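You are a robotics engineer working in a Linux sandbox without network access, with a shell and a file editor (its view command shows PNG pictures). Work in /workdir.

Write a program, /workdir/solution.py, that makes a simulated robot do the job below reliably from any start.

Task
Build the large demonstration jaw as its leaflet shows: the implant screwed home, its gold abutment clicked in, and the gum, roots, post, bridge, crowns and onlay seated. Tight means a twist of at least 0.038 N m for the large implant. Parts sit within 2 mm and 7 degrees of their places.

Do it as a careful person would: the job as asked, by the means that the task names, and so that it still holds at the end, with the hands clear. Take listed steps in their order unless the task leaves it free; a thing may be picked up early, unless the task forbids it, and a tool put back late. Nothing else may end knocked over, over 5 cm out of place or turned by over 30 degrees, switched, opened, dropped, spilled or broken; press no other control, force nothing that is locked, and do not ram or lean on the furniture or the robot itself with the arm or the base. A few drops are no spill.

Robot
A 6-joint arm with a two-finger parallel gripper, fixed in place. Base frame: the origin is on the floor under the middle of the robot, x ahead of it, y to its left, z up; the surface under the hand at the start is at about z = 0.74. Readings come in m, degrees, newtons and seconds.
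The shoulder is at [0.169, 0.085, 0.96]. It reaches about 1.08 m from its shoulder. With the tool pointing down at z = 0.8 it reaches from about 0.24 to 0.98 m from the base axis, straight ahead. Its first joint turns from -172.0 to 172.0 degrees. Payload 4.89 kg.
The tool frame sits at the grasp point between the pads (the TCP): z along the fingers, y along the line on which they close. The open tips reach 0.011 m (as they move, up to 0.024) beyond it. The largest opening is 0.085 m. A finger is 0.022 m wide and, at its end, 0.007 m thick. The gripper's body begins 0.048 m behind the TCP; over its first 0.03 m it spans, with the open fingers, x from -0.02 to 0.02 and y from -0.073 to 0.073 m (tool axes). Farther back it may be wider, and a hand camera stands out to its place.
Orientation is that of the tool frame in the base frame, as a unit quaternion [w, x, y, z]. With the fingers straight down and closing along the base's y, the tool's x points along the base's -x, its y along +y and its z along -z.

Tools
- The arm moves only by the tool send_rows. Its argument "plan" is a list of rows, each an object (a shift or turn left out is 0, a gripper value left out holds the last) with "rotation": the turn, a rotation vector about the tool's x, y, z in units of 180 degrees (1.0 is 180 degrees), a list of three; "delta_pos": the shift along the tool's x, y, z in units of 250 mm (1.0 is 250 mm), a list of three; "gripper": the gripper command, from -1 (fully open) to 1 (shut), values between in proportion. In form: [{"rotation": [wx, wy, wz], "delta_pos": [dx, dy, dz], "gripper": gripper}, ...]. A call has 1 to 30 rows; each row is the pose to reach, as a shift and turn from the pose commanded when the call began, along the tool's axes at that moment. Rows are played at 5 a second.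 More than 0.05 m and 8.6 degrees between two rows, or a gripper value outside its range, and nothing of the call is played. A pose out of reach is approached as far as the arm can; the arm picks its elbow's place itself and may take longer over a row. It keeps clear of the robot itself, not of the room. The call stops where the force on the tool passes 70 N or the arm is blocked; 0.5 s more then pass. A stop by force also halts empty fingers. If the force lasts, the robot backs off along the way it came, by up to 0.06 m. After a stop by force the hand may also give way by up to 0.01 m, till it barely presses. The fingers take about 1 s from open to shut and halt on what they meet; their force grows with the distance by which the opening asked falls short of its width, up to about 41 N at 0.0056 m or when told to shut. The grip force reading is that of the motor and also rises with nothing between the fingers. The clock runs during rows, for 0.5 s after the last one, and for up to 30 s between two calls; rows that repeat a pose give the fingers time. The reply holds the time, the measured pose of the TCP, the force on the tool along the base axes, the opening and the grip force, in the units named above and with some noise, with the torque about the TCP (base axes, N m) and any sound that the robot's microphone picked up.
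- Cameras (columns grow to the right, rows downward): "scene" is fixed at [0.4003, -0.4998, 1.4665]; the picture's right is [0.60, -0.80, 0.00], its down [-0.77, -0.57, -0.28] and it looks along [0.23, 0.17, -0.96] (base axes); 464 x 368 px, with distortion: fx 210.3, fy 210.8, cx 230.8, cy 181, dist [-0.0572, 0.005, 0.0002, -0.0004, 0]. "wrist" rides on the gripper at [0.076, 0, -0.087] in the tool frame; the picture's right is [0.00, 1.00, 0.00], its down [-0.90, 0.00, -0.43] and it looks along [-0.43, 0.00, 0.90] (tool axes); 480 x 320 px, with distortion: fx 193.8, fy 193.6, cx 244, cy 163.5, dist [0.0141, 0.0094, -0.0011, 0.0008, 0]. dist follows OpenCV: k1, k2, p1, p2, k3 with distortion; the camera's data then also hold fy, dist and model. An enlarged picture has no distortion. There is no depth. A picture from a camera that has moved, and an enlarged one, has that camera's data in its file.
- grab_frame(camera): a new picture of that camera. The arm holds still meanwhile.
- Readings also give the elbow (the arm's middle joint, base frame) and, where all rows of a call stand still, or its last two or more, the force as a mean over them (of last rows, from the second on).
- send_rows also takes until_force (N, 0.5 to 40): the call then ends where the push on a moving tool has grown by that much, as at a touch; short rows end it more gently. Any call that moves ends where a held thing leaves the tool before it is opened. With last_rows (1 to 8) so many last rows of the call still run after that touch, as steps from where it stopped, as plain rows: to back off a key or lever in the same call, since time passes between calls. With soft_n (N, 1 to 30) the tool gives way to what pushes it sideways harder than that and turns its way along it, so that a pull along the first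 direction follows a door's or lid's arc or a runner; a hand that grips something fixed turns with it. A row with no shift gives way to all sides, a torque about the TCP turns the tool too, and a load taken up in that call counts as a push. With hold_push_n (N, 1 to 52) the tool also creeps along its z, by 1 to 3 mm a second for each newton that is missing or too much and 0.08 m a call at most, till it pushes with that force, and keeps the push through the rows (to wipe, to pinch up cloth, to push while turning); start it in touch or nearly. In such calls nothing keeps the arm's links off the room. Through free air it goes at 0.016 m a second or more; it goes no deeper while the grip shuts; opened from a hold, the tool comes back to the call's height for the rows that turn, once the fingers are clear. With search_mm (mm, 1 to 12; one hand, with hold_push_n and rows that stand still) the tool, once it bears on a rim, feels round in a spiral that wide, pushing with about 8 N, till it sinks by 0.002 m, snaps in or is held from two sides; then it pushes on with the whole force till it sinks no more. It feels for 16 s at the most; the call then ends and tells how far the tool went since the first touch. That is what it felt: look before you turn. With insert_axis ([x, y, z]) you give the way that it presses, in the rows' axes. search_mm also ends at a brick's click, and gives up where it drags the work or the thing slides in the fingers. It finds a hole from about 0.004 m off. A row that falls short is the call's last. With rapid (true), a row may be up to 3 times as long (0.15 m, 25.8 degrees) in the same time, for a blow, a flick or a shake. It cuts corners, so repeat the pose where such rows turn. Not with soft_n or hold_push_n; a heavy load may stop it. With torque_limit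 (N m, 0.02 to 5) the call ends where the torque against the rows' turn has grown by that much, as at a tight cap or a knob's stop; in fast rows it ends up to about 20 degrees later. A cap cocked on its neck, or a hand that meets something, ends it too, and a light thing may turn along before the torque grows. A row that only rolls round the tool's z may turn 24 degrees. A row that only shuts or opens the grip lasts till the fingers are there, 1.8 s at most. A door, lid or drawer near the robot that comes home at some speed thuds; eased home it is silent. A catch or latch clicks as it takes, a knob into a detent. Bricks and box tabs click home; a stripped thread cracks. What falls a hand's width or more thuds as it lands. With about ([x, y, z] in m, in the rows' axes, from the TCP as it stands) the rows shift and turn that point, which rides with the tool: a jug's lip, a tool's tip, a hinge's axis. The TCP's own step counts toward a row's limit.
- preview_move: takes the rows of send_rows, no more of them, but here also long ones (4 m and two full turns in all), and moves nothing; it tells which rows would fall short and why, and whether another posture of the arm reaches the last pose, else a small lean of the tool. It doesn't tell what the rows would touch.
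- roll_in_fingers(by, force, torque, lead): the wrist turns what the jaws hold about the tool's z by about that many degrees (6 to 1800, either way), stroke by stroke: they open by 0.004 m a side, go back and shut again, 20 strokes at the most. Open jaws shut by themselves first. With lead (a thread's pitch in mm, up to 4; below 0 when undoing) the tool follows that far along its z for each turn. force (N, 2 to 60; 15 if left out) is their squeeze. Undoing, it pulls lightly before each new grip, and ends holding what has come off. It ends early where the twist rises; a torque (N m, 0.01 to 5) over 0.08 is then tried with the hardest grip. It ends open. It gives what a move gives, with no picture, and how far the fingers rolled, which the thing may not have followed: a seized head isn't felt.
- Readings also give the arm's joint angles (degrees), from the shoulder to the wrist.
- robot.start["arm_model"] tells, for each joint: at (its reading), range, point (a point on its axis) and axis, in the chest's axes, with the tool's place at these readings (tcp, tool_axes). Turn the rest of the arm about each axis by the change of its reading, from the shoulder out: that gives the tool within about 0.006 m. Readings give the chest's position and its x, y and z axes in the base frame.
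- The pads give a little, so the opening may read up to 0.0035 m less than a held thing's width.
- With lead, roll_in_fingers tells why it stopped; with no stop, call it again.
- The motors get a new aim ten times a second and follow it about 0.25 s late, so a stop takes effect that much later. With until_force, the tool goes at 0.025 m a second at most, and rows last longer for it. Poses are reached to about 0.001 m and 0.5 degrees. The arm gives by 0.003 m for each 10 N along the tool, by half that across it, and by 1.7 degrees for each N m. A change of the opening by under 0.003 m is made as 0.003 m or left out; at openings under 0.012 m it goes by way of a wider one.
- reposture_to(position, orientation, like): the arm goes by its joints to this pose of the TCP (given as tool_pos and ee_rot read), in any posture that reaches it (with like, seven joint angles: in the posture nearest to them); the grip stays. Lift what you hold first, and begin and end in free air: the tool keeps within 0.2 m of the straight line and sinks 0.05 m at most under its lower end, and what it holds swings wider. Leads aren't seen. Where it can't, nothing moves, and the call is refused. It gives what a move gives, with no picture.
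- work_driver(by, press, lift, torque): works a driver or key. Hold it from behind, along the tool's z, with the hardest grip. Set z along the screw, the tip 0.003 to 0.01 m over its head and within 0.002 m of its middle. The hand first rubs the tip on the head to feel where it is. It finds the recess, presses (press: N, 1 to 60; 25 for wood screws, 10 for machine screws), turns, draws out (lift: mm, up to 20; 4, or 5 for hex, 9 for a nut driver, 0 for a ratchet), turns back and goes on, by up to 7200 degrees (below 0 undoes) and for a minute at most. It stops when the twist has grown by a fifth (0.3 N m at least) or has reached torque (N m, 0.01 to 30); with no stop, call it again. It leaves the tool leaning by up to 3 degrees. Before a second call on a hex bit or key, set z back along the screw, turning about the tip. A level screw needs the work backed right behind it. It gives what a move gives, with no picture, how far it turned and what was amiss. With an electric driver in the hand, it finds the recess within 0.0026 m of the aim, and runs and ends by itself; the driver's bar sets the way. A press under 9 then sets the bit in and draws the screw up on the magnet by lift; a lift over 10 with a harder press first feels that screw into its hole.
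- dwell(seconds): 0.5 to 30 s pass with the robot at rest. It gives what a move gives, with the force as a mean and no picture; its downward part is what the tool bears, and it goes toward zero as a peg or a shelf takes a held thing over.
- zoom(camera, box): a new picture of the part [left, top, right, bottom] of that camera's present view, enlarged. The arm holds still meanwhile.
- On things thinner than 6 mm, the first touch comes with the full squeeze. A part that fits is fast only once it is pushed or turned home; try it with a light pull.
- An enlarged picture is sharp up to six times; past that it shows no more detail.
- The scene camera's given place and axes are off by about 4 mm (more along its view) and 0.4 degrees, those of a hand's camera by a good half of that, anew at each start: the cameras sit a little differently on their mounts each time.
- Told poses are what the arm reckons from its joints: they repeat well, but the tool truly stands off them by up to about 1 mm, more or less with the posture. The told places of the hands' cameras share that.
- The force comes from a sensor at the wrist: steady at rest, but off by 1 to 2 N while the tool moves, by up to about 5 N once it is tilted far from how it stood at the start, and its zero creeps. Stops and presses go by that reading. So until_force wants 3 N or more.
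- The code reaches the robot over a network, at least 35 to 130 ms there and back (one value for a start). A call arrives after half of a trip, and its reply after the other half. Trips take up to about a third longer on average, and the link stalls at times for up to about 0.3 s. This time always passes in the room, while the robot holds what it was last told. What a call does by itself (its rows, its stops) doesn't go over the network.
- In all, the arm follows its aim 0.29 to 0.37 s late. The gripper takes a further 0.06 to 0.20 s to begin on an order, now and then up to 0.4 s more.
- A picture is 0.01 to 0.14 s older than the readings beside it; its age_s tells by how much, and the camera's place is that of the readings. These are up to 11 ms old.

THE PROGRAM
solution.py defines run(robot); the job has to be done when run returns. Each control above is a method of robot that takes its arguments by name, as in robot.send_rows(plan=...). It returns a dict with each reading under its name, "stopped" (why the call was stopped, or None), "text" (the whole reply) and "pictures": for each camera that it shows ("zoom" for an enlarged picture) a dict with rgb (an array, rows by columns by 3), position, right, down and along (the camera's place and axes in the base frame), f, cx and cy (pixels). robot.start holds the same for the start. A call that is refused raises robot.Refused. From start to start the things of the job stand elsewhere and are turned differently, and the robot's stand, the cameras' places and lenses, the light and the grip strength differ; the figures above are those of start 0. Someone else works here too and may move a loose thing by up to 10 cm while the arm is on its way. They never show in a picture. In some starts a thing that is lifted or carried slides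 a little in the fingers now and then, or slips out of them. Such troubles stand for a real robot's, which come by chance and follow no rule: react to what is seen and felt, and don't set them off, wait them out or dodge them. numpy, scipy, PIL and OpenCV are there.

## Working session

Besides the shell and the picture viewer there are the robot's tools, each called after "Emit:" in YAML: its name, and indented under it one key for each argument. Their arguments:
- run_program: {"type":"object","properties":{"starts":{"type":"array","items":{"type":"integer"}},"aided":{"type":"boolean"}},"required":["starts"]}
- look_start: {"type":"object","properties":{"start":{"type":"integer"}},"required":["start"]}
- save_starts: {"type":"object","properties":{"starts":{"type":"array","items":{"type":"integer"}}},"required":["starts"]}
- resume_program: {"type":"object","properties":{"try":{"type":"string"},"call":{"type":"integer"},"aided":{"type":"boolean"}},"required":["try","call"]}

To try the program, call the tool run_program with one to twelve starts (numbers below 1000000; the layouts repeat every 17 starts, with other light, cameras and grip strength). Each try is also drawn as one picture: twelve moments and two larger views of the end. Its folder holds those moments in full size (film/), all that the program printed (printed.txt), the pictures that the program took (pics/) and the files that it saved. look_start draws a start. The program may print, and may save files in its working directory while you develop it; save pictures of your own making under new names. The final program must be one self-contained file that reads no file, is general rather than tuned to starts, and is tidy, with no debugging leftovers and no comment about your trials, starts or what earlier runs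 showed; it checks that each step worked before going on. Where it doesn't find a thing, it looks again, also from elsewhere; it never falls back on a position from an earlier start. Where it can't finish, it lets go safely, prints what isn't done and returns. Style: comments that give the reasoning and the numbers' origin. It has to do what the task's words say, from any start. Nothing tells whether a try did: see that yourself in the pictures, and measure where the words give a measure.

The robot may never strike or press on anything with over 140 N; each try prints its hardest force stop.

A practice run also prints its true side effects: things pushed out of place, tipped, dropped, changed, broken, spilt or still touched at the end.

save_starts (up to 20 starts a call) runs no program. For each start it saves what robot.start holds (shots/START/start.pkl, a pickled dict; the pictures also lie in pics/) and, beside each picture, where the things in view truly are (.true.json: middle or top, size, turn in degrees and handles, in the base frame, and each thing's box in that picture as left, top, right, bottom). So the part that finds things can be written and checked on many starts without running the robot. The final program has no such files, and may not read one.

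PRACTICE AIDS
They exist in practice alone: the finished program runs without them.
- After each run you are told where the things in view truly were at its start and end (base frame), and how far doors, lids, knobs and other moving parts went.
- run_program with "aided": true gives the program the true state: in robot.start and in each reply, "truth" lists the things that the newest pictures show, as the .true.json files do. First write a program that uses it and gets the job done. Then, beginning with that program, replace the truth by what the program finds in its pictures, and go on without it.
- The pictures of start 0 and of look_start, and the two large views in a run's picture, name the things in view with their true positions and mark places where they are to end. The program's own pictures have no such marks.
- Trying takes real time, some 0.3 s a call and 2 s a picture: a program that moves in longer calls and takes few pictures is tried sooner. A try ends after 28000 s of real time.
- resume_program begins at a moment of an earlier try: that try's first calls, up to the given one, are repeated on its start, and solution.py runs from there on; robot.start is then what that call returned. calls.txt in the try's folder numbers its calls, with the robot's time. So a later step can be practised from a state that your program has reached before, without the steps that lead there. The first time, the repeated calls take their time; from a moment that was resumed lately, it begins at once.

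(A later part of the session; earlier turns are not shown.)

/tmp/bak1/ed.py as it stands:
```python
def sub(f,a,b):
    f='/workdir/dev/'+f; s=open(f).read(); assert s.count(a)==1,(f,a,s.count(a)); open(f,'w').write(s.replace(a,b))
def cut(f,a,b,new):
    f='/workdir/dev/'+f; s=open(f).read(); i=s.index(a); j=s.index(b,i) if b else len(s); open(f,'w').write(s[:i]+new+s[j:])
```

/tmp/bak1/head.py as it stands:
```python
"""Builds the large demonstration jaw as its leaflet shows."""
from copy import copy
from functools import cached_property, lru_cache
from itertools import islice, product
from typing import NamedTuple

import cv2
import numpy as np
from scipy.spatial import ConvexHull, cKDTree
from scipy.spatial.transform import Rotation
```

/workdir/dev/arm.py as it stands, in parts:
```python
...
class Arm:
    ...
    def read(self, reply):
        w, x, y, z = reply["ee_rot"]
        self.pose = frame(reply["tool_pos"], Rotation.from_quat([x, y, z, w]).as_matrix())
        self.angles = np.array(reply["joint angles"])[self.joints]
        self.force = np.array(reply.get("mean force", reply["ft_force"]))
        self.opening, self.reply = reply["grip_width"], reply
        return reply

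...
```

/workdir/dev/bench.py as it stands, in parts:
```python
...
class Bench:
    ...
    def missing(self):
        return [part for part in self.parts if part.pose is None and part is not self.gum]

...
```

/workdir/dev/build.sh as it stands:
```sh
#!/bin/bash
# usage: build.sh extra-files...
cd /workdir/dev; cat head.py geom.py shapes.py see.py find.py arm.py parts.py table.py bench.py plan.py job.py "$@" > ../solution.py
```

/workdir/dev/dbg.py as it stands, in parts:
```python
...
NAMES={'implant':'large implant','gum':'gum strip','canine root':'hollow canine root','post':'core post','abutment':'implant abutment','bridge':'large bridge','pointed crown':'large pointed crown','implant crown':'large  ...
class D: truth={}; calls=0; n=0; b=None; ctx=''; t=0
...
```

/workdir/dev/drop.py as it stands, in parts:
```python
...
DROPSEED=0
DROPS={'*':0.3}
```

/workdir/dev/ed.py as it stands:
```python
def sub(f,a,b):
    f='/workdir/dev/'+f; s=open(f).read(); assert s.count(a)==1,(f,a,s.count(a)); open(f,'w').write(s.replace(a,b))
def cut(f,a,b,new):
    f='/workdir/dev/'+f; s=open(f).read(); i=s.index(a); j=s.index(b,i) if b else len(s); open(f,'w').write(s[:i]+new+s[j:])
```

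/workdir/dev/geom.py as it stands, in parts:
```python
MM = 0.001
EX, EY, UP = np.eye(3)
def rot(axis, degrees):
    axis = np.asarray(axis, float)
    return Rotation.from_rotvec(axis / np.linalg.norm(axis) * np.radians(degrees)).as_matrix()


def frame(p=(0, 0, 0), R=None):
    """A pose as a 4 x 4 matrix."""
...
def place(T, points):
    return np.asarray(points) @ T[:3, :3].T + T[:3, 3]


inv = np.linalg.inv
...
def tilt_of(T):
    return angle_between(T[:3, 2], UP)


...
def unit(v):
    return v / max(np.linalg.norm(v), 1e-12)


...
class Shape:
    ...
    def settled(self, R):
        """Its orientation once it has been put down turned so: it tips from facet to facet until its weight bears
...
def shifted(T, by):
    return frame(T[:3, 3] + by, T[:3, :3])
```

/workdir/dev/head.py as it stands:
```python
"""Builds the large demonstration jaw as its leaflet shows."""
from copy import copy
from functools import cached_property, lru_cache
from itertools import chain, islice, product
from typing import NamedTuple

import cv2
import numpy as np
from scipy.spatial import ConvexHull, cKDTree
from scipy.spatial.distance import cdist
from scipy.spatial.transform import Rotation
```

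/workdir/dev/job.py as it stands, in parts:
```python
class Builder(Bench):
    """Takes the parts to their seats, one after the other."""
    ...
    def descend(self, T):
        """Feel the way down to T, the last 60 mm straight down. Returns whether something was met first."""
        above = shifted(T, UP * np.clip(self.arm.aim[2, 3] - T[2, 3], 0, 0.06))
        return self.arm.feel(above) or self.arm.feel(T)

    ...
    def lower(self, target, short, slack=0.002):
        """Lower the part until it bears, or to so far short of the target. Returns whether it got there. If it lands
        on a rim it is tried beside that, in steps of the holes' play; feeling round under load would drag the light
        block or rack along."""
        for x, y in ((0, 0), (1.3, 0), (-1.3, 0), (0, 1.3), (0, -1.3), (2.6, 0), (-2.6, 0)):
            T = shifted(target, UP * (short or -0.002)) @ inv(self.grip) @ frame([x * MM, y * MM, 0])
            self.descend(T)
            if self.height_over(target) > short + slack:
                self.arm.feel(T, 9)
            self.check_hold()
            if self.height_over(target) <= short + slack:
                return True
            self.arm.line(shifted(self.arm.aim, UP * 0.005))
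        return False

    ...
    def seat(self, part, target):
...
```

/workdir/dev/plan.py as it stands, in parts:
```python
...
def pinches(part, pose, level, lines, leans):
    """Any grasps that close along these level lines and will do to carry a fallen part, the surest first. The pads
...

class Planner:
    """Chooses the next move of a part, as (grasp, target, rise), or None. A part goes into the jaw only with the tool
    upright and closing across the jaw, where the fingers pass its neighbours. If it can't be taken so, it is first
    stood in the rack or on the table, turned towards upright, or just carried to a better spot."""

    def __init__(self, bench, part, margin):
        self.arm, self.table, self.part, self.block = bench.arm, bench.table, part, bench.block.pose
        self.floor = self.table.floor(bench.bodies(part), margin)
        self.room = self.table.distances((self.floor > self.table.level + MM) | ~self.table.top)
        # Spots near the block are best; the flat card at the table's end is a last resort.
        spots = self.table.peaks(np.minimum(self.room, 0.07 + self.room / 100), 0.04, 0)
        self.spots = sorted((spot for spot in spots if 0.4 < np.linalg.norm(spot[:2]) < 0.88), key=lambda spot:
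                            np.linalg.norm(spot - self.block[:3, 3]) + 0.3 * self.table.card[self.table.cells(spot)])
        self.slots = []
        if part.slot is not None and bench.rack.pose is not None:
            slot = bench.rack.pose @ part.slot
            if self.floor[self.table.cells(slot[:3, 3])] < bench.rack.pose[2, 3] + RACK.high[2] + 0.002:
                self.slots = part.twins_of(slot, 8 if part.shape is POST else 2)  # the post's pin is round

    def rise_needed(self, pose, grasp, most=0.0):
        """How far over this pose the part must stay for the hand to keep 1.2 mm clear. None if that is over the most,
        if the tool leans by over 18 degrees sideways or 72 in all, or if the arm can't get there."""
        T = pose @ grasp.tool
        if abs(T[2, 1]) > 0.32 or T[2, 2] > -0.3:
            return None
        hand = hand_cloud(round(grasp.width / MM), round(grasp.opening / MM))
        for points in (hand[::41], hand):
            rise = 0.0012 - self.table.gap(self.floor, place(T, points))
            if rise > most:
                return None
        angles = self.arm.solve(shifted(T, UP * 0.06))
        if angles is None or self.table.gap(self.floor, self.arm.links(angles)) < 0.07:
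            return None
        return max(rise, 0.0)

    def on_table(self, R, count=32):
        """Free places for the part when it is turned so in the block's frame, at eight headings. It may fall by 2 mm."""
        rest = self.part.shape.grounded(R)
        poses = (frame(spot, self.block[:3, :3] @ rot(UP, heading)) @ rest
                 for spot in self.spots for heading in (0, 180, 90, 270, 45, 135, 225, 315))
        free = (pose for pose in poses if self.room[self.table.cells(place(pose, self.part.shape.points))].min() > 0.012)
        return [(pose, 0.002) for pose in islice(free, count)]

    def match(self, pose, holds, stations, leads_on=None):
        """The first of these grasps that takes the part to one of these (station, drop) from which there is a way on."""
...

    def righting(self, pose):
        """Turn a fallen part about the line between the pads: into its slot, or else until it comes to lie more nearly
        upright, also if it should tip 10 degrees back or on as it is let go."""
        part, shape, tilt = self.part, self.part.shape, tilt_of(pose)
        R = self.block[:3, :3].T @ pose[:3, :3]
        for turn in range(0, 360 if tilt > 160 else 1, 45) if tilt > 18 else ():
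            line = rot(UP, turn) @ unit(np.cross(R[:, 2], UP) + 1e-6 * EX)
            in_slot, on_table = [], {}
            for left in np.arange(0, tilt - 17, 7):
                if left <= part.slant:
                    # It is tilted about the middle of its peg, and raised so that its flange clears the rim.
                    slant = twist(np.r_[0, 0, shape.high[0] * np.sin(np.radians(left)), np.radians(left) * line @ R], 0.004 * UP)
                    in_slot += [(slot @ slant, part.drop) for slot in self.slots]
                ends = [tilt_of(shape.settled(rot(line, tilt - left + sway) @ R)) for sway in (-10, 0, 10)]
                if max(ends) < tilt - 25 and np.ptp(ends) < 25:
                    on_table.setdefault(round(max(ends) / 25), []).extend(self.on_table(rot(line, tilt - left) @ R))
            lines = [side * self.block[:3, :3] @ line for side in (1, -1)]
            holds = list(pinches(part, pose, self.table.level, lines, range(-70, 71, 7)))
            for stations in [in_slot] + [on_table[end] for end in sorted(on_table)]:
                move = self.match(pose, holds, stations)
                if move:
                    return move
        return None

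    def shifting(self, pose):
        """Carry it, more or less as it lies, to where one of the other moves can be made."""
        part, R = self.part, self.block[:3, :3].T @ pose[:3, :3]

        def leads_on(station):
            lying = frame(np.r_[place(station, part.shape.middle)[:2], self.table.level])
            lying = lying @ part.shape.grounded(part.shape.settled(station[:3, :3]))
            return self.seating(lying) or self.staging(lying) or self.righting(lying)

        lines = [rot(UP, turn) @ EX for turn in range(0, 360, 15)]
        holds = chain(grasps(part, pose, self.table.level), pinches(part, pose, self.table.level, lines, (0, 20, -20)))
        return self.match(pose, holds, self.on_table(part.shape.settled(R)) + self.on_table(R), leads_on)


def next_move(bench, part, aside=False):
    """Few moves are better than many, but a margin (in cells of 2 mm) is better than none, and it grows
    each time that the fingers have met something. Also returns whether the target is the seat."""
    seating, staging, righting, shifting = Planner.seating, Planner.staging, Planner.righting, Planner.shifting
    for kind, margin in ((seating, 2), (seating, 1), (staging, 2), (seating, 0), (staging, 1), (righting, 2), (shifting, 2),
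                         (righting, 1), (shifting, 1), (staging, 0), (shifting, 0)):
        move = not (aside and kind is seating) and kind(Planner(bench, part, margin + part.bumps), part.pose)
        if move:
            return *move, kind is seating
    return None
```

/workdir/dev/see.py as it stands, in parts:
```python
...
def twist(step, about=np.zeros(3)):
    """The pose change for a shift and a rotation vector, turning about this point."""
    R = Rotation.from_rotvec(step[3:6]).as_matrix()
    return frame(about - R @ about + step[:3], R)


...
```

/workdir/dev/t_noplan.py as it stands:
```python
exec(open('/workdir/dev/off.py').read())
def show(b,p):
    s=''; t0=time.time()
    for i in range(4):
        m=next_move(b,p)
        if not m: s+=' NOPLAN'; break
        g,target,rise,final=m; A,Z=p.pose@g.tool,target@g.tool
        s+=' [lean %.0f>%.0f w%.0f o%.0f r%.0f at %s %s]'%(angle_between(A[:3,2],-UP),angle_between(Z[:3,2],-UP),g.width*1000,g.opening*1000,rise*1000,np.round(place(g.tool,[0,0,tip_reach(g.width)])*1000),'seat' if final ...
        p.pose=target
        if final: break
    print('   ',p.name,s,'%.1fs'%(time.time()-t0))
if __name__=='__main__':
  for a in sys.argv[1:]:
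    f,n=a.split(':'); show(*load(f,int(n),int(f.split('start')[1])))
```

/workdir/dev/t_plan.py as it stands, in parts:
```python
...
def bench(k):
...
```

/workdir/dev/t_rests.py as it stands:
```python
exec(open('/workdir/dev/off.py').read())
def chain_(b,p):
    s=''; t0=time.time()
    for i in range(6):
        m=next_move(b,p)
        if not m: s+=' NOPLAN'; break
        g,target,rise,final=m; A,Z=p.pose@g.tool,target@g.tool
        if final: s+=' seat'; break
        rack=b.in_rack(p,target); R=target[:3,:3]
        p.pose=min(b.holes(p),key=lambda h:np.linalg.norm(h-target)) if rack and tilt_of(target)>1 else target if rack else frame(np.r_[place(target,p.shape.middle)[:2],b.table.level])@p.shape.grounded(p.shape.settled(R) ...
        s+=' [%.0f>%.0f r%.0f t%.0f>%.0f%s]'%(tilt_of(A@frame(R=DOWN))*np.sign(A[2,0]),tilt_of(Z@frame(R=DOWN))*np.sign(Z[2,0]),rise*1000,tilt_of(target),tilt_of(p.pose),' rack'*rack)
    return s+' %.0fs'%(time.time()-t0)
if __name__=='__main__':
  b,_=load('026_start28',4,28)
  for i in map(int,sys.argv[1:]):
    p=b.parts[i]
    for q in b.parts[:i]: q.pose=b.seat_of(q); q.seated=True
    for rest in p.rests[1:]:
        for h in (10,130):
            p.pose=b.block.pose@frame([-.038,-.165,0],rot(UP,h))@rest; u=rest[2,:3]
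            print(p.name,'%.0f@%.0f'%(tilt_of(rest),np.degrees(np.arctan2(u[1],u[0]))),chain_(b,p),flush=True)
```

```bash
cd /workdir/dev; export OMP_NUM_THREADS=1 OPENBLAS_NUM_THREADS=1; cat > /tmp/e.py <<'E'
exec(open('/workdir/dev/ed.py').read())
cut('plan.py','    def righting(self, pose):','    def shifting','''    def righting(self, pose):
        """Turn a fallen part about the line between the pads, as far as the hand can."""
        tilt, across = tilt_of(pose), unit(np.cross(pose[:3, 2], UP) + 1e-6 * EX)
        lines = [rot(UP, turn) @ across for turn in range(0, 360, 45)] if tilt > 160 else [across] * (tilt > 18)
        for line in lines:
            holds = list(pinches(self.part, pose, self.table.level, (line, -line), range(-70, 71, 7)))
            move = next(filter(None, (self.match(pose, holds, group) for group in self.turned(pose, line))), None)
            if move:
                return move
        return None

    def turned(self, pose, line):
        """Groups of stations for a part turned about this line, the best first: its slot, or else the table, if it
        comes to lie more nearly upright there even when it sways by 10 degrees. The less it has to tip, the better."""
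        part, tilt, groups = self.part, tilt_of(pose), defaultdict(list)
        for left in np.arange(0, tilt - 17, 7):
            if left <= part.slant:
                # It slants about the middle of its peg, raised so that its flange clears the rim.
                slant = np.r_[UP * part.shape.high[0] * np.sin(np.radians(left)), -np.radians(left) * line @ pose[:3, :3]]
                groups[-1, 0] += [(slot @ twist(slant, 0.004 * UP), part.drop) for slot in self.slots]
            ways = [self.block[:3, :3].T @ rot(line, tilt - left + sway) @ pose[:3, :3] for sway in (0, -10, 10)]
            ends = [tilt_of(part.shape.settled(R)) for R in ways]
            if max(ends) < tilt - 25 and np.ptp(ends) < 25 and (part.slot is None or min(ends) > 80):
                groups[round(ends[0] / 25), abs(left - ends[0]) // 15] += self.on_table(ways[0])
        return [groups[rank] for rank in sorted(groups)]

''')
sub('head.py','from copy import','from collections import defaultdict\nfrom copy import')
sub('plan.py','else [across] * (tilt > 18)','else [across] * bool(tilt > 18)')
E
python3 /tmp/e.py
(timeout 550 python3 t_rests.py 0 2 5 6 7 9 > /tmp/r1.txt 2>&1 &  timeout 550 python3 t_rests.py 10 11 8 > /tmp/r2.txt 2>&1; wait); cat /tmp/r1.txt /tmp/r2.txt
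```

```text
implant 85@180  [24>-61 r7 t0>0 rack] seat 0s
implant 85@180  [-14>71 r2 t0>0 rack] seat 2s
implant 180@0  [-14>68 r1 t98>85] [-14>71 r5 t0>0 rack] seat 4s
implant 180@0  [-14>68 r0 t98>85] [-14>71 r13 t0>0 rack] seat 4s
canine root 83@180  [-12>71 r13 t0>0 rack] seat 0s
canine root 83@180  [-14>69 r11 t0>0 rack] seat 1s
canine root 180@0  [-21>68 r0 t91>83] [-12>71 r13 t0>0 rack] seat 2s
canine root 180@0  [-21>68 r0 t91>83] [-12>71 r13 t0>0 rack] seat 2s
canine root 83@90  [-12>71 r3 t0>0 rack] seat 0s
canine root 83@90  [-14>69 r14 t0>0 rack] seat 1s
drilled molar 180@180  [-14>68 r0 t98>84] [-12>72 r1 t0>0 rack] seat 2s
drilled molar 180@180  [-14>68 r0 t98>84] [-12>72 r4 t0>0 rack] seat 2s
drilled molar 84@179  [-12>72 r1 t0>0 rack] seat 0s
drilled molar 84@179  [-21>63 r12 t0>0 rack] seat 1s
drilled molar 83@90  [12>-71 r10 t0>0 rack] seat 0s
drilled molar 83@90  [12>-71 r10 t0>0 rack] seat 0s
drilled molar 84@1  [-12>72 r4 t0>0 rack] seat 0s
drilled molar 84@1  [-24>60 r15 t0>0 rack] seat 0s
drilled molar 84@-90  [12>-72 r11 t0>0 rack] seat 0s
drilled molar 84@-90  [24>-60 r15 t0>0 rack] seat 0s
post 94@180  [-35>59 r7 t0>0 rack] seat 1s
post 94@180  [0>0 r0 t94>94] [35>-59 r9 t0>0 rack] seat 4s
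post 180@0  [-7>68 r1 t105>94] [-42>52 r8 t0>0 rack] seat 3s
post 180@0  [-21>54 r2 t105>94] [-28>66 r8 t0>0 rack] seat 3s
post 95@90  [-35>60 r9 t0>0 rack] seat 1s
post 95@90  [0>0 r0 t95>95] [35>-60 r9 t0>0 rack] seat 5s
post 70@90  [0>70 r7 t0>0 rack] seat 0s
post 70@90  [0>70 r7 t0>0 rack] seat 0s
abutment 104@180  [-7>69 r3 t28>0 rack] seat 1s
abutment 104@180  [-7>69 r4 t28>0 rack] seat 1s
abutment 58@180  [45>-13 r4 t0>0 rack] seat 0s
abutment 58@180  [-7>23 r4 t28>0 rack] seat 1s
abutment 180@58  [0>61 r2 t119>104] [-7>69 r3 t28>0 rack] seat 4s
abutment 180@58  [-0>61 r2 t119>104] [-7>69 r3 t28>0 rack] seat 4s
pointed crown 118@-97  [-0>0 r0 t118>118] [-21>69 r0 t28>0] seat 6s
pointed crown 118@-97  [-21>69 r1 t28>0] seat 2s
pointed crown 102@135  [-14>67 r0 t21>0] seat 2s
pointed crown 102@135  [-14>67 r0 t21>0] seat 2s
pointed crown 109@98  [-21>67 r2 t21>0] seat 2s
pointed crown 109@98  [-21>67 r2 t21>0] seat 2s
pointed crown 100@46  [-35>65 r1 t0>0] seat 0s
pointed crown 100@46  [-14>72 r0 t14>0] seat 1s
pointed crown 73@-167  [-12>61 r0 t0>0] seat 0s
pointed crown 73@-167  [-12>61 r0 t0>0] seat 0s
pointed crown 74@166  [35>-39 r0 t0>0] seat 1s
pointed crown 74@166  [-12>62 r0 t0>0] seat 0s
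pointed crown 90@-2  [-7>69 r2 t14>0] seat 1s
pointed crown 90@-2  [-7>69 r2 t14>0] seat 1s
pointed crown 76@19  [-12>64 r0 t0>0] seat 0s
pointed crown 76@19  [-12>64 r1 t0>0] seat 0s
implant crown 96@-6  [-24>72 r2 t0>0] seat 0s
implant crown 96@-6  [-24>72 r2 t0>0] seat 0s
implant crown 96@-174  [-14>68 r0 t14>0] seat 1s
implant crown 96@-174  [-14>68 r0 t14>0] seat 1s
implant crown 95@87  [-14>67 r0 t14>0] seat 1s
implant crown 95@87  [-14>67 r0 t14>0] seat 1s
implant crown 96@123  [-14>68 r2 t14>0] seat 1s
implant crown 96@123  [-14>68 r2 t14>0] seat 1s
implant crown 96@57  [-14>68 r2 t14>0] seat 1s
implant crown 96@57  [-14>68 r2 t14>0] seat 1s
implant crown 96@-86  [-14>68 r0 t14>0] seat 1s
implant crown 96@-86  [-14>68 r0 t14>0] seat 1s
onlay 176@90  [70>-50 r0 t56>30] [-0>30 r0 t0>0] seat 9s
onlay 176@90  [-0>71 r0 t106>118] [-7>62 r1 t49>39] [-0>39 r1 t0>0] seat 25s
onlay 30@90  [0>30 r0 t0>0] seat 0s
onlay 30@90  [-0>30 r0 t0>0] seat 0s
onlay 29@-90  [0>29 r0 t0>0] seat 0s
onlay 29@-90  [0>29 r0 t0>0] seat 0s
onlay 129@175  [-14>66 r0 t49>38] [-0>38 r1 t0>0] seat 4s
onlay 129@175  [-14>66 r0 t49>38] [-0>38 r1 t0>0] seat 5s
onlay 118@4  [-7>62 r0 t49>39] [-0>39 r1 t0>0] seat 5s
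onlay 118@4  [-35>69 r0 t14>0] seat 2s
onlay 117@-90  [-14>61 r0 t42>29] [-0>29 r0 t0>0] seat 3s
onlay 117@-90  [-7>68 r0 t42>29] [0>29 r0 t0>0] seat 3s
onlay 38@180  [0>38 r1 t0>0] seat 0s
onlay 38@180  [0>38 r1 t0>0] seat 0s
onlay 39@-0  [0>39 r1 t0>0] seat 0s
onlay 39@-0  [-0>39 r1 t0>0] seat 0s
onlay 96@116  [-14>68 r1 t14>0] seat 1s
onlay 96@116  [-14>68 r1 t14>0] seat 1s
onlay 94@91  [-14>66 r1 t14>0] seat 1s
onlay 94@91  [-14>66 r1 t14>0] seat 1s
bridge 178@136  [-21>66 r0 t91>79] NOPLAN 72s
bridge 178@136  [-42>45 r1 t91>79] NOPLAN 72s
bridge 77@-88  NOPLAN 67s
bridge 77@-88  NOPLAN 68s
bridge 78@88  NOPLAN 68s
bridge 78@88  NOPLAN 67s
```

```bash
cd /workdir/dev; export OMP_NUM_THREADS=1 OPENBLAS_NUM_THREADS=1; cat > /tmp/e.py <<'E'
exec(open('/workdir/dev/ed.py').read())
sub('plan.py','''    def __init__(self, bench, part, margin):
        self.arm, self.table, self.part, self.block = bench.arm, bench.table, part, bench.block.pose
''','''    def __init__(self, bench, part, margin, lean):
        self.arm, self.table, self.part, self.block, self.lean = bench.arm, bench.table, part, bench.block.pose, lean
''')
sub('plan.py','''        if the tool leans by over 18 degrees sideways or 72 in all, or if the arm can't get there."""''','''        if the tool leans too far, or by over 18 degrees sideways, or if the arm can't get there."""''')
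sub('plan.py','T[2, 2] > -0.3:','T[2, 2] > -np.cos(np.radians(self.lean)):')
sub('plan.py','''or self.staging(lying) or self.righting(lying)''','''or self.staging(lying) or (self.lean == STEEP and self.righting(lying))''')
sub('plan.py','''class Planner:''','''MILD, STEEP = 56.5, 72  # degrees that the tool may lean; at the latter the gripper's body is just over the table


class Planner:''')
cut('plan.py','def next_move',None,'''def next_move(bench, part, aside=False):
    """Few moves and mild leans are best, but a margin (in cells of 2 mm) is better than none, and it grows
    each time that the fingers have met something. Also returns whether the target is the seat."""
    seating, staging, righting, shifting = Planner.seating, Planner.staging, Planner.righting, Planner.shifting
    tiers = {MILD: [(seating, 2), (seating, 1), (staging, 2), (seating, 0), (staging, 1), (shifting, 2), (shifting, 1)],
             STEEP: [(righting, 2), (shifting, 2), (righting, 1), (shifting, 1), (staging, 0), (shifting, 0)]}
    for lean, kinds in tiers.items():
        for kind, margin in kinds:
            move = not (aside and kind is seating) and kind(Planner(bench, part, margin + part.bumps, lean), part.pose)
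            if move:
                return *move, kind is seating
    return None
''')
sub('job.py','''            T = shifted(target, UP * (short or -0.002)) @ inv(self.grip) @ frame([x * MM, y * MM, 0])
            self.descend(T)
''','''            T = shifted(target, UP * (short or -0.002)) @ inv(self.grip)
            T = shifted(T, (x * np.cross(UP, T[:3, 1]) + y * T[:3, 1]) * MM)
            self.descend(T)
''')
E
python3 /tmp/e.py
(timeout 550 python3 t_rests.py 0 2 6 7  > /tmp/r1.txt 2>&1 &  timeout 550 python3 t_rests.py 9 10  > /tmp/r2.txt 2>&1; wait); cat /tmp/r1.txt /tmp/r2.txt | awk 'NR%2'; python3 t_noplan.py 026_start16:1 026_start28:2 026_start28:4 026_start27:4 | sed -E 's/ at \[[^]]*\]//g'
```

```text
implant 85@180  [35>-50 r8 t0>0 rack] seat 0s
implant 180@0  [-14>68 r1 t98>85] [-0>0 r0 t85>85] [35>-50 r8 t0>0 rack] seat 34s
canine root 83@180  [-0>-0 r0 t83>83] [35>-48 r6 t0>0 rack] seat 1s
canine root 180@0  [-21>68 r0 t91>83] [0>0 r0 t83>83] [35>-48 r6 t0>0 rack] seat 11s
canine root 83@90  [35>-48 r5 t0>0 rack] seat 0s
post 94@180  [-35>59 r7 t0>0 rack] seat 13s
post 180@0  [-7>68 r1 t105>94] [-42>52 r8 t0>0 rack] seat 24s
post 95@90  [-35>60 r9 t0>0 rack] seat 14s
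post 70@90  [24>-46 r7 t0>0 rack] seat 0s
abutment 104@180  [-7>69 r3 t28>0 rack] seat 13s
abutment 58@180  [45>-13 r4 t0>0 rack] seat 0s
abutment 180@58  [0>61 r2 t119>104] [-7>69 r3 t28>0 rack] seat 49s
pointed crown 118@-97  [-0>0 r0 t118>118] [-21>69 r0 t28>0] seat 28s
pointed crown 102@135  [-14>67 r0 t21>0] seat 13s
pointed crown 109@98  [-21>67 r2 t21>0] seat 13s
pointed crown 100@46  [-14>72 r0 t14>0] seat 12s
pointed crown 73@-167  [-24>49 r0 t0>0] seat 0s
pointed crown 74@166  [0>0 r0 t74>74] [-24>50 r0 t0>0] seat 0s
pointed crown 90@-2  [0>-0 r0 t90>90] [-35>55 r0 t0>0] seat 1s
pointed crown 76@19  [0>-0 r0 t76>76] [-24>52 r0 t0>0] seat 0s
implant crown 96@-6  [-14>68 r0 t14>0] seat 17s
implant crown 96@-174  [-14>68 r0 t14>0] seat 18s
implant crown 95@87  [-14>67 r0 t14>0] seat 17s
implant crown 96@123  [-14>68 r2 t14>0] seat 17s
implant crown 96@57  [-14>68 r2 t14>0] seat 17s
implant crown 96@-86  [-14>68 r0 t14>0] seat 17s
    implant  [lean 0>1 w11 o18 r0 [-214.  -80.    5.]] [lean 35>50 w15 o28 r8 [ -23. -115.    8.]] [lean 0>0 w15 o28 r0 seat] 1.0s
    canine root  [lean 0>0 w47 o60 r0 [127. 103.  15.]] [lean 45>54 w20 o33 r8 [-134.  -89.    5.]] [lean 0>0 w20 o33 r0 seat] 0.8s
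    canine root  [lean 12>12 w20 o33 r0 [ -49. -145.   15.]] [lean 45>54 w20 o33 r8 [-134.  -89.    5.]] [lean 0>0 w20 o33 r0 seat] 0.5s
    implant crown  [lean 0>47 w27 o40 r0 [ 12. 104.  10.]] [lean 7>56 w27 o40 r2 [-50.  91.   3.]] [lean 0>21 w27 o40 r0 [22. 95. -0.]] [lean 0>0 w27 o40 r0 seat] 53.5s
```

```bash
cd /workdir/dev; cat > /tmp/e.py <<'E'
exec(open('/workdir/dev/ed.py').read())
sub('drop.py',"DROPS={'*':0.3}","""DROPS={'*':0.25,'post':.5,'abutment':.5,'pointed crown':.5,'implant crown':.5,'onlay':.5,'bridge':.5,'gum':.4}
_install=Builder.install
def install(s,p):
    if p.name in D.failed: return
    try: _install(s,p)
    except Trouble as e:
        t=D.truth.get(NAMES.get(p.name,p.name)); D.failed.add(p.name)
        print('   ## FAILED',p.name,t and (place(inv(s.block.pose),t['centre'])*1000,t['tilt']))
        if p.name=='gum': raise
        s.missing=lambda: [q for q in Builder.missing(s) if q.name not in D.failed]
Builder.install=install; D.failed=set()""")
E
python3 /tmp/e.py; ./build.sh dbg.py drop.py; cd ..; python3 -c "import solution"
```

```text
(no output)
```

Emit:
run_program:
  starts: [33,31,32,34,35,36,37,38]
  aided: true

```text
start 33: the program ran to its end; ended at 1189 s after 691 calls; force stops 0; side effects: none; picture: runs/027_start33/film.png
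truly, at the start (base frame, m): demonstration jaw block middle [0.685, -0.475, 0.769], turned -90.0 degrees; gum strip middle [0.798, -0.466, 0.745], turned -82.0 degrees; hollow canine root middle [0.624, -0.616, 0.763], turned 124.0 degrees; premolar root middle [0.507, -0.654, 0.769], turned 55.0 degrees; molar root middle [0.678, -0.285, 0.769], turned 4.0 degrees; drilled molar middle [0.711, -0.635, 0.769], turned -120.0 degrees; core post middle [0.57, -0.358, 0.776], turned -90.0 degrees; molar onlay middle [0.57, -0.639, 0.779], turned -90.0 degrees; large bridge middle [0.761, -0.294, 0.753], turned 84.0 degrees; large pointed crown middle [0.779, -0.615, 0.756], turned 47.0 degrees; large implant crown middle [0.506, -0.603, 0.753], turned 68.0 degrees; large implant middle [0.617, -0.359, 0.747], turned 89.0 degrees; implant abutment middle [0.57, -0.546, 0.779], turned -90.0 degrees
truly, at the end (base frame, m): demonstration jaw block middle [0.685, -0.475, 0.769], turned -90.0 degrees; gum strip middle [0.685, -0.475, 0.797], turned -90.0 degrees; hollow canine root middle [0.684, -0.405, 0.784], turned 90.0 degrees; premolar root middle [0.685, -0.452, 0.79], turned -90.0 degrees; drilled molar middle [0.684, -0.544, 0.79], turned -90.0 degrees; molar onlay middle [0.57, -0.64, 0.779], turned -90.0 degrees; large bridge middle [0.684, -0.484, 0.82], turned -90.0 degrees; large pointed crown middle [0.684, -0.405, 0.822], turned -90.0 degrees; large implant crown middle [0.506, -0.603, 0.753], turned 68.0 degrees; large implant middle [0.685, -0.429, 0.786], turned -86.0 degrees; implant abutment middle [0.685, -0.429, 0.81], turned -91.0 degrees; root rack middle [0.57, -0.475, 0.758], turned -90.0 degrees; address label middle [0.772, -0.145, 0.815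], turned -90.0 degrees; label feeder middle [0.806, -0.145, 0.777], turned -90.0 degrees; blue mailer right inner wall middle [0.63, -0.087, 0.741], turned to 0.0 degrees (shut 90.0, open 0.0); blue mailer right wall top middle [0.63, -0.055, 0.741], turned to 0.0 degrees (shut 90.0, open 0.0)
truly, parts that move: blue mailer right front ear turns from 90 (shut) to 0 (open) degrees: -0 at the start, -0 to -0 on the way, -0 at the end; blue mailer right outer wall turns from 90 (shut) to 0 (open) degrees: -0 at the start, -0 to -0 on the way, -0 at the end; blue mailer right wall top turns from 90 (shut) to 0 (open) degrees: 0 at the start, 0 to 0 on the way, 0 at the end; blue mailer right inner wall turns from 90 (shut) to 0 (open) degrees: 0 at the start, 0 to 0 on the way, 0 at the end; blue mailer right back ear turns from 90 (shut) to 0 (open) degrees: 0 at the start, 0 to 0 on the way, 0 at the end; blue mailer right lid wing turns from 90 (shut) to 0 (open) degrees: 0 at the start, 0 to 0 on the way, 0 at the end; blue mailer front wall turns from 90 (shut) to 0 (open) degrees: 0 at the start, 0 to 0 on the way, 0 at the end; blue mailer back wall turns from 90 (shut) to 0 (open) degrees: -0 at the start, -0 to -0 on the way, -0 at the end

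start 31: the program ran to its end; ended at 1338 s after 736 calls; force stops 0; side effects: none; picture: runs/027_start31/film.png
truly, at the start (base frame, m): demonstration jaw block middle [0.559, -0.38, 0.769], turned -93.0 degrees; gum strip middle [0.651, -0.386, 0.745], turned -86.0 degrees; hollow canine root middle [0.713, -0.499, 0.763], turned 32.0 degrees; premolar root middle [0.421, -0.332, 0.769], turned -66.0 degrees; molar root middle [0.404, -0.564, 0.769], turned 38.0 degrees; drilled molar middle [0.409, -0.412, 0.769], turned 179.0 degrees; core post middle [0.47, -0.308, 0.776], turned -90.0 degrees; molar onlay middle [0.47, -0.589, 0.779], turned -90.0 degrees; large bridge middle [0.666, -0.219, 0.753], turned 166.0 degrees; large pointed crown middle [0.785, -0.423, 0.756], turned 21.0 degrees; large implant crown middle [0.648, -0.542, 0.753], turned -21.0 degrees; large implant middle [0.758, -0.291, 0.747], turned 89.0 degrees; implant abutment middle [0.47, -0.496, 0.779], turned -90.0 degrees; root rack middle [0.47, -0.425, 0.758], turned -90.0 degrees
truly, at the end (base frame, m): demonstration jaw block middle [0.56, -0.38, 0.769], turned -93.0 degrees; gum strip middle [0.559, -0.38, 0.797], turned -93.0 degrees; premolar root middle [0.561, -0.357, 0.79], turned -93.0 degrees; drilled molar middle [0.556, -0.448, 0.79], turned -93.0 degrees; molar onlay middle [0.47, -0.589, 0.779], turned -90.0 degrees; large bridge middle [0.666, -0.219, 0.753], turned 166.0 degrees; large pointed crown middle [0.785, -0.423, 0.756], turned 21.0 degrees; large implant crown middle [0.648, -0.542, 0.753], turned -21.0 degrees; implant abutment middle [0.47, -0.495, 0.779], turned -90.0 degrees; root rack middle [0.47, -0.425, 0.758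], turned -90.0 degrees; address label middle [0.672, -0.095, 0.815], turned -90.0 degrees; demonstration jaw leaflet middle [0.921, -0.328, 0.873], turned -92.0 degrees; label feeder middle [0.706, -0.095, 0.777], turned -90.0 degrees
truly, parts that move: blue mailer right front ear turns from 90 (shut) to 0 (open) degrees: -0 at the start, -0 to -0 on the way, -0 at the end; blue mailer right outer wall turns from 90 (shut) to 0 (open) degrees: -0 at the start, -0 to -0 on the way, -0 at the end; blue mailer front wall turns from 90 (shut) to 0 (open) degrees: 0 at the start, 0 to 0 on the way, 0 at the end; blue mailer right inner wall turns from 90 (shut) to 0 (open) degrees: 0 at the start, 0 to 0 on the way, 0 at the end; blue mailer right wall top turns from 90 (shut) to 0 (open) degrees: 0 at the start, 0 to 0 on the way, 0 at the end; blue mailer right back ear turns from 90 (shut) to 0 (open) degrees: 0 at the start, 0 to 0 on the way, 0 at the end; blue mailer back wall turns from 90 (shut) to 0 (open) degrees: -0 at the start, -0 to -0 on the way, -0 at the end; blue mailer right lid wing turns from 90 (shut) to 0 (open) degrees: 0 at the start, 0 to 0 on the way, 0 at the end

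start 32: the program ran to its end; ended at 769 s after 493 calls; force stops 0; side effects: none; picture: runs/027_start32/film.png
truly, at the start (base frame, m): demonstration jaw block middle [0.581, -0.514, 0.769], turned -91.0 degrees; gum strip middle [0.694, -0.594, 0.745], turned -102.0 degrees; hollow canine root middle [0.75, -0.427, 0.763], turned -164.0 degrees; premolar root middle [0.512, -0.555, 0.769], turned -161.0 degrees; molar root middle [0.413, -0.529, 0.769], turned -67.0 degrees; drilled molar middle [0.395, -0.637, 0.769], turned 62.0 degrees; molar onlay middle [0.47, -0.689, 0.779], turned -90.0 degrees; large bridge middle [0.457, -0.261, 0.753], turned -36.0 degrees; large pointed crown middle [0.54, -0.71, 0.756], turned 106.0 degrees; large implant crown middle [0.453, -0.744, 0.753], turned -70.0 degrees; large implant middle [0.731, -0.575, 0.753], turned -7.0 degrees; implant abutment middle [0.47, -0.596, 0.779], turned -90.0 degrees; root rack middle [0.47, -0.525, 0.758], turned -90.0 degrees
truly, at the end (base frame, m): demonstration jaw block middle [0.581, -0.517, 0.769], turned -91.0 degrees; gum strip middle [0.58, -0.517, 0.797], turned -91.0 degrees; hollow canine root middle [0.582, -0.446, 0.784], turned -96.0 degrees; premolar root middle [0.517, -0.556, 0.762], turned -150.0 degrees; molar root middle [0.413, -0.529, 0.769], turned -67.0 degrees; drilled molar middle [0.395, -0.637, 0.769], turned 62.0 degrees; core post middle [0.47, -0.408, 0.776], turned -90.0 degrees; molar onlay middle [0.47, -0.689, 0.779], turned -90.0 degrees; large bridge middle [0.457, -0.261, 0.753], turned -36.0 degrees; large pointed crown middle [0.54, -0.71, 0.756], turned 106.0 degrees; large implant crown middle [0.453, -0.744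, 0.753], turned -70.0 degrees; large implant middle [0.581, -0.47, 0.786], turned 126.0 degrees; implant abutment middle [0.47, -0.596, 0.779], turned -90.0 degrees; root rack middle [0.47, -0.525, 0.758], turned -90.0 degrees; address label middle [0.672, -0.195, 0.815], turned -90.0 degrees; label feeder middle [0.706, -0.195, 0.777], turned -90.0 degrees
truly, parts that move: blue mailer right front ear turns from 90 (shut) to 0 (open) degrees: -0 at the start, -0 to -0 on the way, -0 at the end; blue mailer right outer wall turns from 90 (shut) to 0 (open) degrees: -0 at the start, -0 to -0 on the way, -0 at the end; blue mailer right wall top turns from 90 (shut) to 0 (open) degrees: 0 at the start, 0 to 0 on the way, 0 at the end; blue mailer right inner wall turns from 90 (shut) to 0 (open) degrees: 0 at the start, 0 to 0 on the way, 0 at the end; blue mailer right back ear turns from 90 (shut) to 0 (open) degrees: 0 at the start, 0 to 0 on the way, 0 at the end; blue mailer right lid wing turns from 90 (shut) to 0 (open) degrees: 0 at the start, 0 to 0 on the way, 0 at the end; blue mailer front wall turns from 90 (shut) to 0 (open) degrees: 0 at the start, 0 to 0 on the way, 0 at the end; blue mailer back wall turns from 90 (shut) to 0 (open) degrees: -0 at the start, -0 to -0 on the way, -0 at the end

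start 34: the program ran to its end; ended at 697 s after 389 calls; force stops 0; side effects: none; picture: runs/027_start34/film.png
truly, at the start (base frame, m): demonstration jaw block middle [0.522, -0.601, 0.769], turned -91.0 degrees; gum strip middle [0.614, -0.592, 0.745], turned -87.0 degrees; hollow canine root middle [0.581, -0.458, 0.763], turned -16.0 degrees; premolar root middle [0.69, -0.775, 0.769], turned 6.0 degrees; molar root middle [0.728, -0.554, 0.769], turned 118.0 degrees; drilled molar middle [0.506, -0.79, 0.769], turned -71.0 degrees; core post middle [0.421, -0.457, 0.776], turned -91.0 degrees; molar onlay middle [0.417, -0.739, 0.779], turned -91.0 degrees; large bridge middle [0.591, -0.385, 0.753], turned 136.0 degrees; large pointed crown middle [0.344, -0.424, 0.756], turned 177.0 degrees; large implant crown middle [0.561, -0.764, 0.753], turned 100.0 degrees; large implant middle [0.348, -0.487, 0.747], turned -14.0 degrees; root rack middle [0.419, -0.575, 0.758], turned -91.0 degrees
truly, at the end (base frame, m): demonstration jaw block middle [0.522, -0.6, 0.769], turned -92.0 degrees; gum strip middle [0.522, -0.6, 0.797], turned -92.0 degrees; hollow canine root middle [0.524, -0.53, 0.784], turned -91.0 degrees; premolar root middle [0.523, -0.578, 0.79], turned -92.0 degrees; molar root middle [0.521, -0.635, 0.79], turned -92.0 degrees; drilled molar middle [0.52, -0.668, 0.79], turned -91.0 degrees; core post middle [0.524, -0.53, 0.807], turned -82.0 degrees; molar onlay middle [0.417, -0.739, 0.779], turned -91.0 degrees; large bridge middle [0.591, -0.385, 0.753], turned 136.0 degrees; large pointed crown middle [0.344, -0.424, 0.756], turned 177.0 degrees; large implant crown middle [0.561, -0.764, 0.753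], turned 100.0 degrees; large implant middle [0.523, -0.554, 0.786], turned 92.0 degrees; implant abutment middle [0.419, -0.645, 0.779], turned -91.0 degrees; root rack middle [0.42, -0.574, 0.758], turned -91.0 degrees; address label middle [0.622, -0.245, 0.815], turned -90.0 degrees; label feeder middle [0.656, -0.245, 0.777], turned -90.0 degrees
truly, parts that move: blue mailer right front ear turns from 90 (shut) to 0 (open) degrees: -0 at the start, -0 to -0 on the way, -0 at the end; blue mailer right wall top turns from 90 (shut) to 0 (open) degrees: 0 at the start, 0 to 0 on the way, 0 at the end; blue mailer right outer wall turns from 90 (shut) to 0 (open) degrees: -0 at the start, -0 to -0 on the way, -0 at the end; blue mailer right inner wall turns from 90 (shut) to 0 (open) degrees: 0 at the start, 0 to 0 on the way, 0 at the end; blue mailer right back ear turns from 90 (shut) to 0 (open) degrees: 0 at the start, 0 to 0 on the way, 0 at the end; blue mailer right lid wing turns from 90 (shut) to 0 (open) degrees: 0 at the start, 0 to 0 on the way, 0 at the end; blue mailer front wall turns from 90 (shut) to 0 (open) degrees: 0 at the start, 0 to 0 on the way, 0 at the end; blue mailer tuck flap turns from 90 (shut) to 0 (open) degrees: -0 at the start, -0 to -0 on the way, -0 at the end

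start 35: the program ran to its end; ended at 901 s after 583 calls; force stops 1, the hardest at 70 N; side effects: none; picture: runs/027_start35/film.png
truly, at the start (base frame, m): demonstration jaw block middle [0.622, -0.375, 0.769], turned -86.0 degrees; gum strip middle [0.728, -0.429, 0.745], turned -91.0 degrees; hollow canine root middle [0.498, -0.189, 0.763], turned 23.0 degrees; premolar root middle [0.457, -0.476, 0.769], turned -151.0 degrees; molar root middle [0.461, -0.275, 0.769], turned 153.0 degrees; drilled molar middle [0.748, -0.189, 0.769], turned 82.0 degrees; core post middle [0.52, -0.308, 0.776], turned -90.0 degrees; molar onlay middle [0.52, -0.589, 0.779], turned -90.0 degrees; large bridge middle [0.578, -0.156, 0.753], turned -67.0 degrees; large pointed crown middle [0.457, -0.393, 0.756], turned -59.0 degrees; large implant crown middle [0.635, -0.59, 0.753], turned 47.0 degrees; large implant middle [0.76, -0.275, 0.747], turned 92.0 degrees; implant abutment middle [0.52, -0.496, 0.779], turned -90.0 degrees; root rack middle [0.52, -0.425, 0.758], turned -90.0 degrees
truly, at the end (base frame, m): demonstration jaw block middle [0.645, -0.442, 0.769], turned -95.0 degrees; gum strip middle [0.645, -0.442, 0.797], turned -95.0 degrees; drilled molar middle [0.639, -0.51, 0.79], turned -93.0 degrees; molar onlay middle [0.639, -0.511, 0.823], turned -97.0 degrees; large bridge middle [0.644, -0.452, 0.82], turned -95.0 degrees; large pointed crown middle [0.65, -0.372, 0.822], turned -95.0 degrees; large implant crown middle [0.649, -0.396, 0.821], turned -95.0 degrees; large implant middle [0.649, -0.396, 0.786], turned 89.0 degrees; root rack middle [0.52, -0.425, 0.758], turned -90.0 degrees; address label middle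 [0.722, -0.095, 0.815], turned -90.0 degrees; label feeder middle [0.756, -0.095, 0.777], turned -90.0 degrees; blue mailer right inner wall middle [0.58, -0.037, 0.741], turned to 0.0 degrees (shut 90.0, open 0.0); demonstration jaw leaflet middle [0.98, -0.401, 0.873], turned -81.0 degrees; blue mailer right wall top middle [0.58, -0.005, 0.741], turned to 0.0 degrees (shut 90.0, open 0.0)
truly, parts that move: blue mailer right front ear turns from 90 (shut) to 0 (open) degrees: -0 at the start, -0 to -0 on the way, -0 at the end; blue mailer front wall turns from 90 (shut) to 0 (open) degrees: 0 at the start, 0 to 0 on the way, 0 at the end; blue mailer right outer wall turns from 90 (shut) to 0 (open) degrees: -0 at the start, -0 to -0 on the way, -0 at the end; blue mailer right inner wall turns from 90 (shut) to 0 (open) degrees: 0 at the start, 0 to 0 on the way, 0 at the end; blue mailer right wall top turns from 90 (shut) to 0 (open) degrees: 0 at the start, 0 to 0 on the way, 0 at the end; blue mailer right back ear turns from 90 (shut) to 0 (open) degrees: 0 at the start, 0 to 0 on the way, 0 at the end; blue mailer right lid wing turns from 90 (shut) to 0 (open) degrees: 0 at the start, 0 to 0 on the way, 0 at the end; blue mailer lid turns from 90 (shut) to 0 (open) degrees: -0 at the start, -0 to -0 on the way, -0 at the end

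start 36: the program ran to its end; ended at 1797 s after 1039 calls; force stops 0; side effects: none; picture: runs/027_start36/film.png
truly, at the start (base frame, m): demonstration jaw block middle [0.33, 0.675, 0.769], turned -49.0 degrees; gum strip middle [0.401, 0.764, 0.745], turned -42.0 degrees; hollow canine root middle [0.217, 0.771, 0.763], turned -131.0 degrees; premolar root middle [0.554, 0.69, 0.769], turned 92.0 degrees; molar root middle [0.254, 0.902, 0.769], turned -119.0 degrees; drilled molar middle [0.331, 0.896, 0.769], turned -163.0 degrees; core post middle [0.161, 0.716, 0.776], turned -45.0 degrees; molar onlay middle [0.36, 0.516, 0.779], turned -45.0 degrees; large bridge middle [0.089, 0.857, 0.753], turned 115.0 degrees; large pointed crown middle [0.206, 0.585, 0.756], turned -41.0 degrees; large implant crown middle [0.499, 0.781, 0.753], turned -17.0 degrees; large implant middle [0.438, 0.746, 0.753], turned 152.0 degrees; implant abutment middle [0.294, 0.583, 0.779], turned -45.0 degrees; root rack middle [0.244, 0.633, 0.758], turned -45.0 degrees
truly, at the end (base frame, m): demonstration jaw block middle [0.389, 0.64, 0.769], turned -51.0 degrees; gum strip middle [0.389, 0.639, 0.797], turned -51.0 degrees; molar onlay middle [0.433, 0.586, 0.823], turned -52.0 degrees; large bridge middle [0.395, 0.631, 0.82], turned -51.0 degrees; large pointed crown middle [0.346, 0.694, 0.822], turned -51.0 degrees; large implant crown middle [0.361, 0.676, 0.821], turned -52.0 degrees; large implant middle [0.361, 0.675, 0.786], turned 61.0 degrees; root rack middle [0.244, 0.633, 0.758], turned -45.0 degrees; demonstration jaw leaflet middle [0.494, 0.99, 0.873], turned -47.0 degrees; address label middle [0.153, 1.009, 0.815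], turned -45.0 degrees
truly, parts that move: blue mailer right front ear turns from 90 (shut) to 0 (open) degrees: -0 at the start, -0 to -0 on the way, -0 at the end; blue mailer right inner wall turns from 90 (shut) to 0 (open) degrees: 0 at the start, 0 to 0 on the way, 0 at the end; blue mailer right wall top turns from 90 (shut) to 0 (open) degrees: 0 at the start, 0 to 0 on the way, 0 at the end; blue mailer front wall turns from 90 (shut) to 0 (open) degrees: 0 at the start, 0 to 0 on the way, 0 at the end; blue mailer right outer wall turns from 90 (shut) to 0 (open) degrees: -0 at the start, -0 to -0 on the way, -0 at the end

start 37: the program ran to its end; ended at 1182 s after 609 calls; force stops 0; side effects: none; picture: runs/027_start37/film.png
truly, at the start (base frame, m): demonstration jaw block middle [0.494, -0.52, 0.769], turned -94.0 degrees; gum strip middle [0.585, -0.525, 0.745], turned -90.0 degrees; hollow canine root middle [0.303, -0.54, 0.763], turned 174.0 degrees; premolar root middle [0.468, -0.702, 0.769], turned 140.0 degrees; molar root middle [0.304, -0.491, 0.769], turned 176.0 degrees; drilled molar middle [0.48, -0.275, 0.769], turned 10.0 degrees; core post middle [0.379, -0.404, 0.776], turned -91.0 degrees; molar onlay middle [0.371, -0.685, 0.779], turned -91.0 degrees; large bridge middle [0.544, -0.341, 0.753], turned 175.0 degrees; large pointed crown middle [0.545, -0.697, 0.756], turned 67.0 degrees; large implant crown middle [0.651, -0.625, 0.753], turned 101.0 degrees; large implant middle [0.299, -0.675, 0.747], turned 67.0 degrees; implant abutment middle [0.374, -0.591, 0.779], turned -91.0 degrees; address label middle [0.572, -0.195, 0.815], turned -90.0 degrees; root rack middle [0.376, -0.521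, 0.758], turned -91.0 degrees; label feeder middle [0.606, -0.195, 0.777], turned -90.0 degrees
truly, at the end (base frame, m): demonstration jaw block middle [0.494, -0.52, 0.769], turned -94.0 degrees; gum strip middle [0.494, -0.52, 0.797], turned -94.0 degrees; hollow canine root middle [0.499, -0.45, 0.784], turned 88.0 degrees; premolar root middle [0.496, -0.498, 0.79], turned -93.0 degrees; molar root middle [0.492, -0.555, 0.79], turned -95.0 degrees; drilled molar middle [0.49, -0.588, 0.79], turned -97.0 degrees; core post middle [0.499, -0.45, 0.807], turned -94.0 degrees; molar onlay middle [0.371, -0.685, 0.779], turned -92.0 degrees; large bridge middle [0.641, -0.479, 0.755], turned 135.0 degrees; large pointed crown middle [0.545, -0.697, 0.756], turned 67.0 degrees; large implant crown middle [0.651, -0.625, 0.753], turned 101.0 degrees; large implant middle [0.497, -0.474, 0.786], turned 90.0 degrees; implant abutment middle [0.497, -0.474, 0.81], turned -72.0 degrees; demonstration jaw leaflet middle [0.819, -0.468, 0.873], turned -92.0 degrees; root rack middle [0.376, -0.521, 0.758], turned -92.0 degrees; label feeder middle [0.606, -0.195, 0.777], turned -90.0 degrees
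truly, parts that move: blue mailer right outer wall turns from 90 (shut) to 0 (open) degrees: -0 at the start, -0 to -0 on the way, -0 at the end; blue mailer right wall top turns from 90 (shut) to 0 (open) degrees: 0 at the start, 0 to 0 on the way, 0 at the end; blue mailer right inner wall turns from 90 (shut) to 0 (open) degrees: 0 at the start, 0 to 0 on the way, 0 at the end; blue mailer right lid wing turns from 90 (shut) to 0 (open) degrees: 0 at the start, 0 to 0 on the way, 0 at the end; blue mailer right front ear turns from 90 (shut) to 0 (open) degrees: -0 at the start, -0 to -0 on the way, -0 at the end; blue mailer front wall turns from 90 (shut) to 0 (open) degrees: 0 at the start, 0 to 0 on the way, 0 at the end; blue mailer right back ear turns from 90 (shut) to 0 (open) degrees: 0 at the start, 0 to 0 on the way, 0 at the end; blue mailer tuck flap turns from 90 (shut) to 0 (open) degrees: -0 at the start, -0 to -0 on the way, -0 at the end

start 38: the program ran to its end; ended at 1744 s after 974 calls; force stops 0; side effects: none; picture: runs/027_start38/film.png
truly, at the start (base frame, m): demonstration jaw block middle [0.597, -0.449, 0.769], turned -92.0 degrees; gum strip middle [0.685, -0.475, 0.745], turned -90.0 degrees; hollow canine root middle [0.416, -0.665, 0.763], turned 166.0 degrees; premolar root middle [0.516, -0.501, 0.769], turned -154.0 degrees; molar root middle [0.478, -0.249, 0.769], turned -123.0 degrees; drilled molar middle [0.705, -0.293, 0.769], turned 179.0 degrees; core post middle [0.47, -0.358, 0.776], turned -90.0 degrees; molar onlay middle [0.47, -0.639, 0.779], turned -90.0 degrees; large bridge middle [0.58, -0.273, 0.753], turned 177.0 degrees; large pointed crown middle [0.748, -0.498, 0.756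], turned 60.0 degrees; large implant crown middle [0.403, -0.564, 0.753], turned -81.0 degrees; large implant middle [0.551, -0.201, 0.747], turned 115.0 degrees; implant abutment middle [0.47, -0.546, 0.779], turned -90.0 degrees; blue mailer right inner wall middle [0.53, -0.087, 0.741], turned to 0.0 degrees (shut 90.0, open 0.0); blue mailer right front ear middle [0.443, -0.016, 0.741], turned to -0.0 degrees (shut 90.0, open 0.0); address label middle [0.672, -0.145, 0.815], turned -90.0 degrees
truly, at the end (base frame, m): demonstration jaw block middle [0.608, -0.516, 0.769], turned -92.0 degrees; gum strip middle [0.608, -0.516, 0.797], turned -92.0 degrees; drilled molar middle [0.606, -0.584, 0.79], turned -93.0 degrees; molar onlay middle [0.47, -0.639, 0.779], turned -90.0 degrees; large bridge middle [0.607, -0.525, 0.82], turned -92.0 degrees; large pointed crown middle [0.611, -0.445, 0.822], turned -92.0 degrees; large implant crown middle [0.61, -0.47, 0.821], turned -92.0 degrees; root rack middle [0.47, -0.475, 0.758], turned -90.0 degrees; demonstration jaw leaflet middle [0.907, -0.421, 0.873], turned -95.0 degrees; address label middle [0.672, -0.145, 0.815], turned -90.0 degrees; label feeder middle [0.706, -0.145, 0.777], turned -90.0 degrees
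truly, parts that move: blue mailer right inner wall turns from 90 (shut) to 0 (open) degrees: 0 at the start, 0 to 0 on the way, 0 at the end; blue mailer right front ear turns from 90 (shut) to 0 (open) degrees: -0 at the start, -0 to -0 on the way, -0 at the end; blue mailer right outer wall turns from 90 (shut) to 0 (open) degrees: -0 at the start, -0 to -0 on the way, -0 at the end; blue mailer right wall top turns from 90 (shut) to 0 (open) degrees: 0 at the start, 0 to 0 on the way, 0 at the end; blue mailer right back ear turns from 90 (shut) to 0 (open) degrees: 0 at the start, 0 to 0 on the way, 0 at the end; blue mailer front wall turns from 90 (shut) to 0 (open) degrees: 0 at the start, 0 to 0 on the way, 0 at the end; blue mailer left front ear turns from 90 (shut) to 0 (open) degrees: -0 at the start, -0 to -0 on the way, -0 at the end; blue mailer back wall turns from 90 (shut) to 0 (open) degrees: -0 at the start, -0 to -0 on the way, -0 at the end
```

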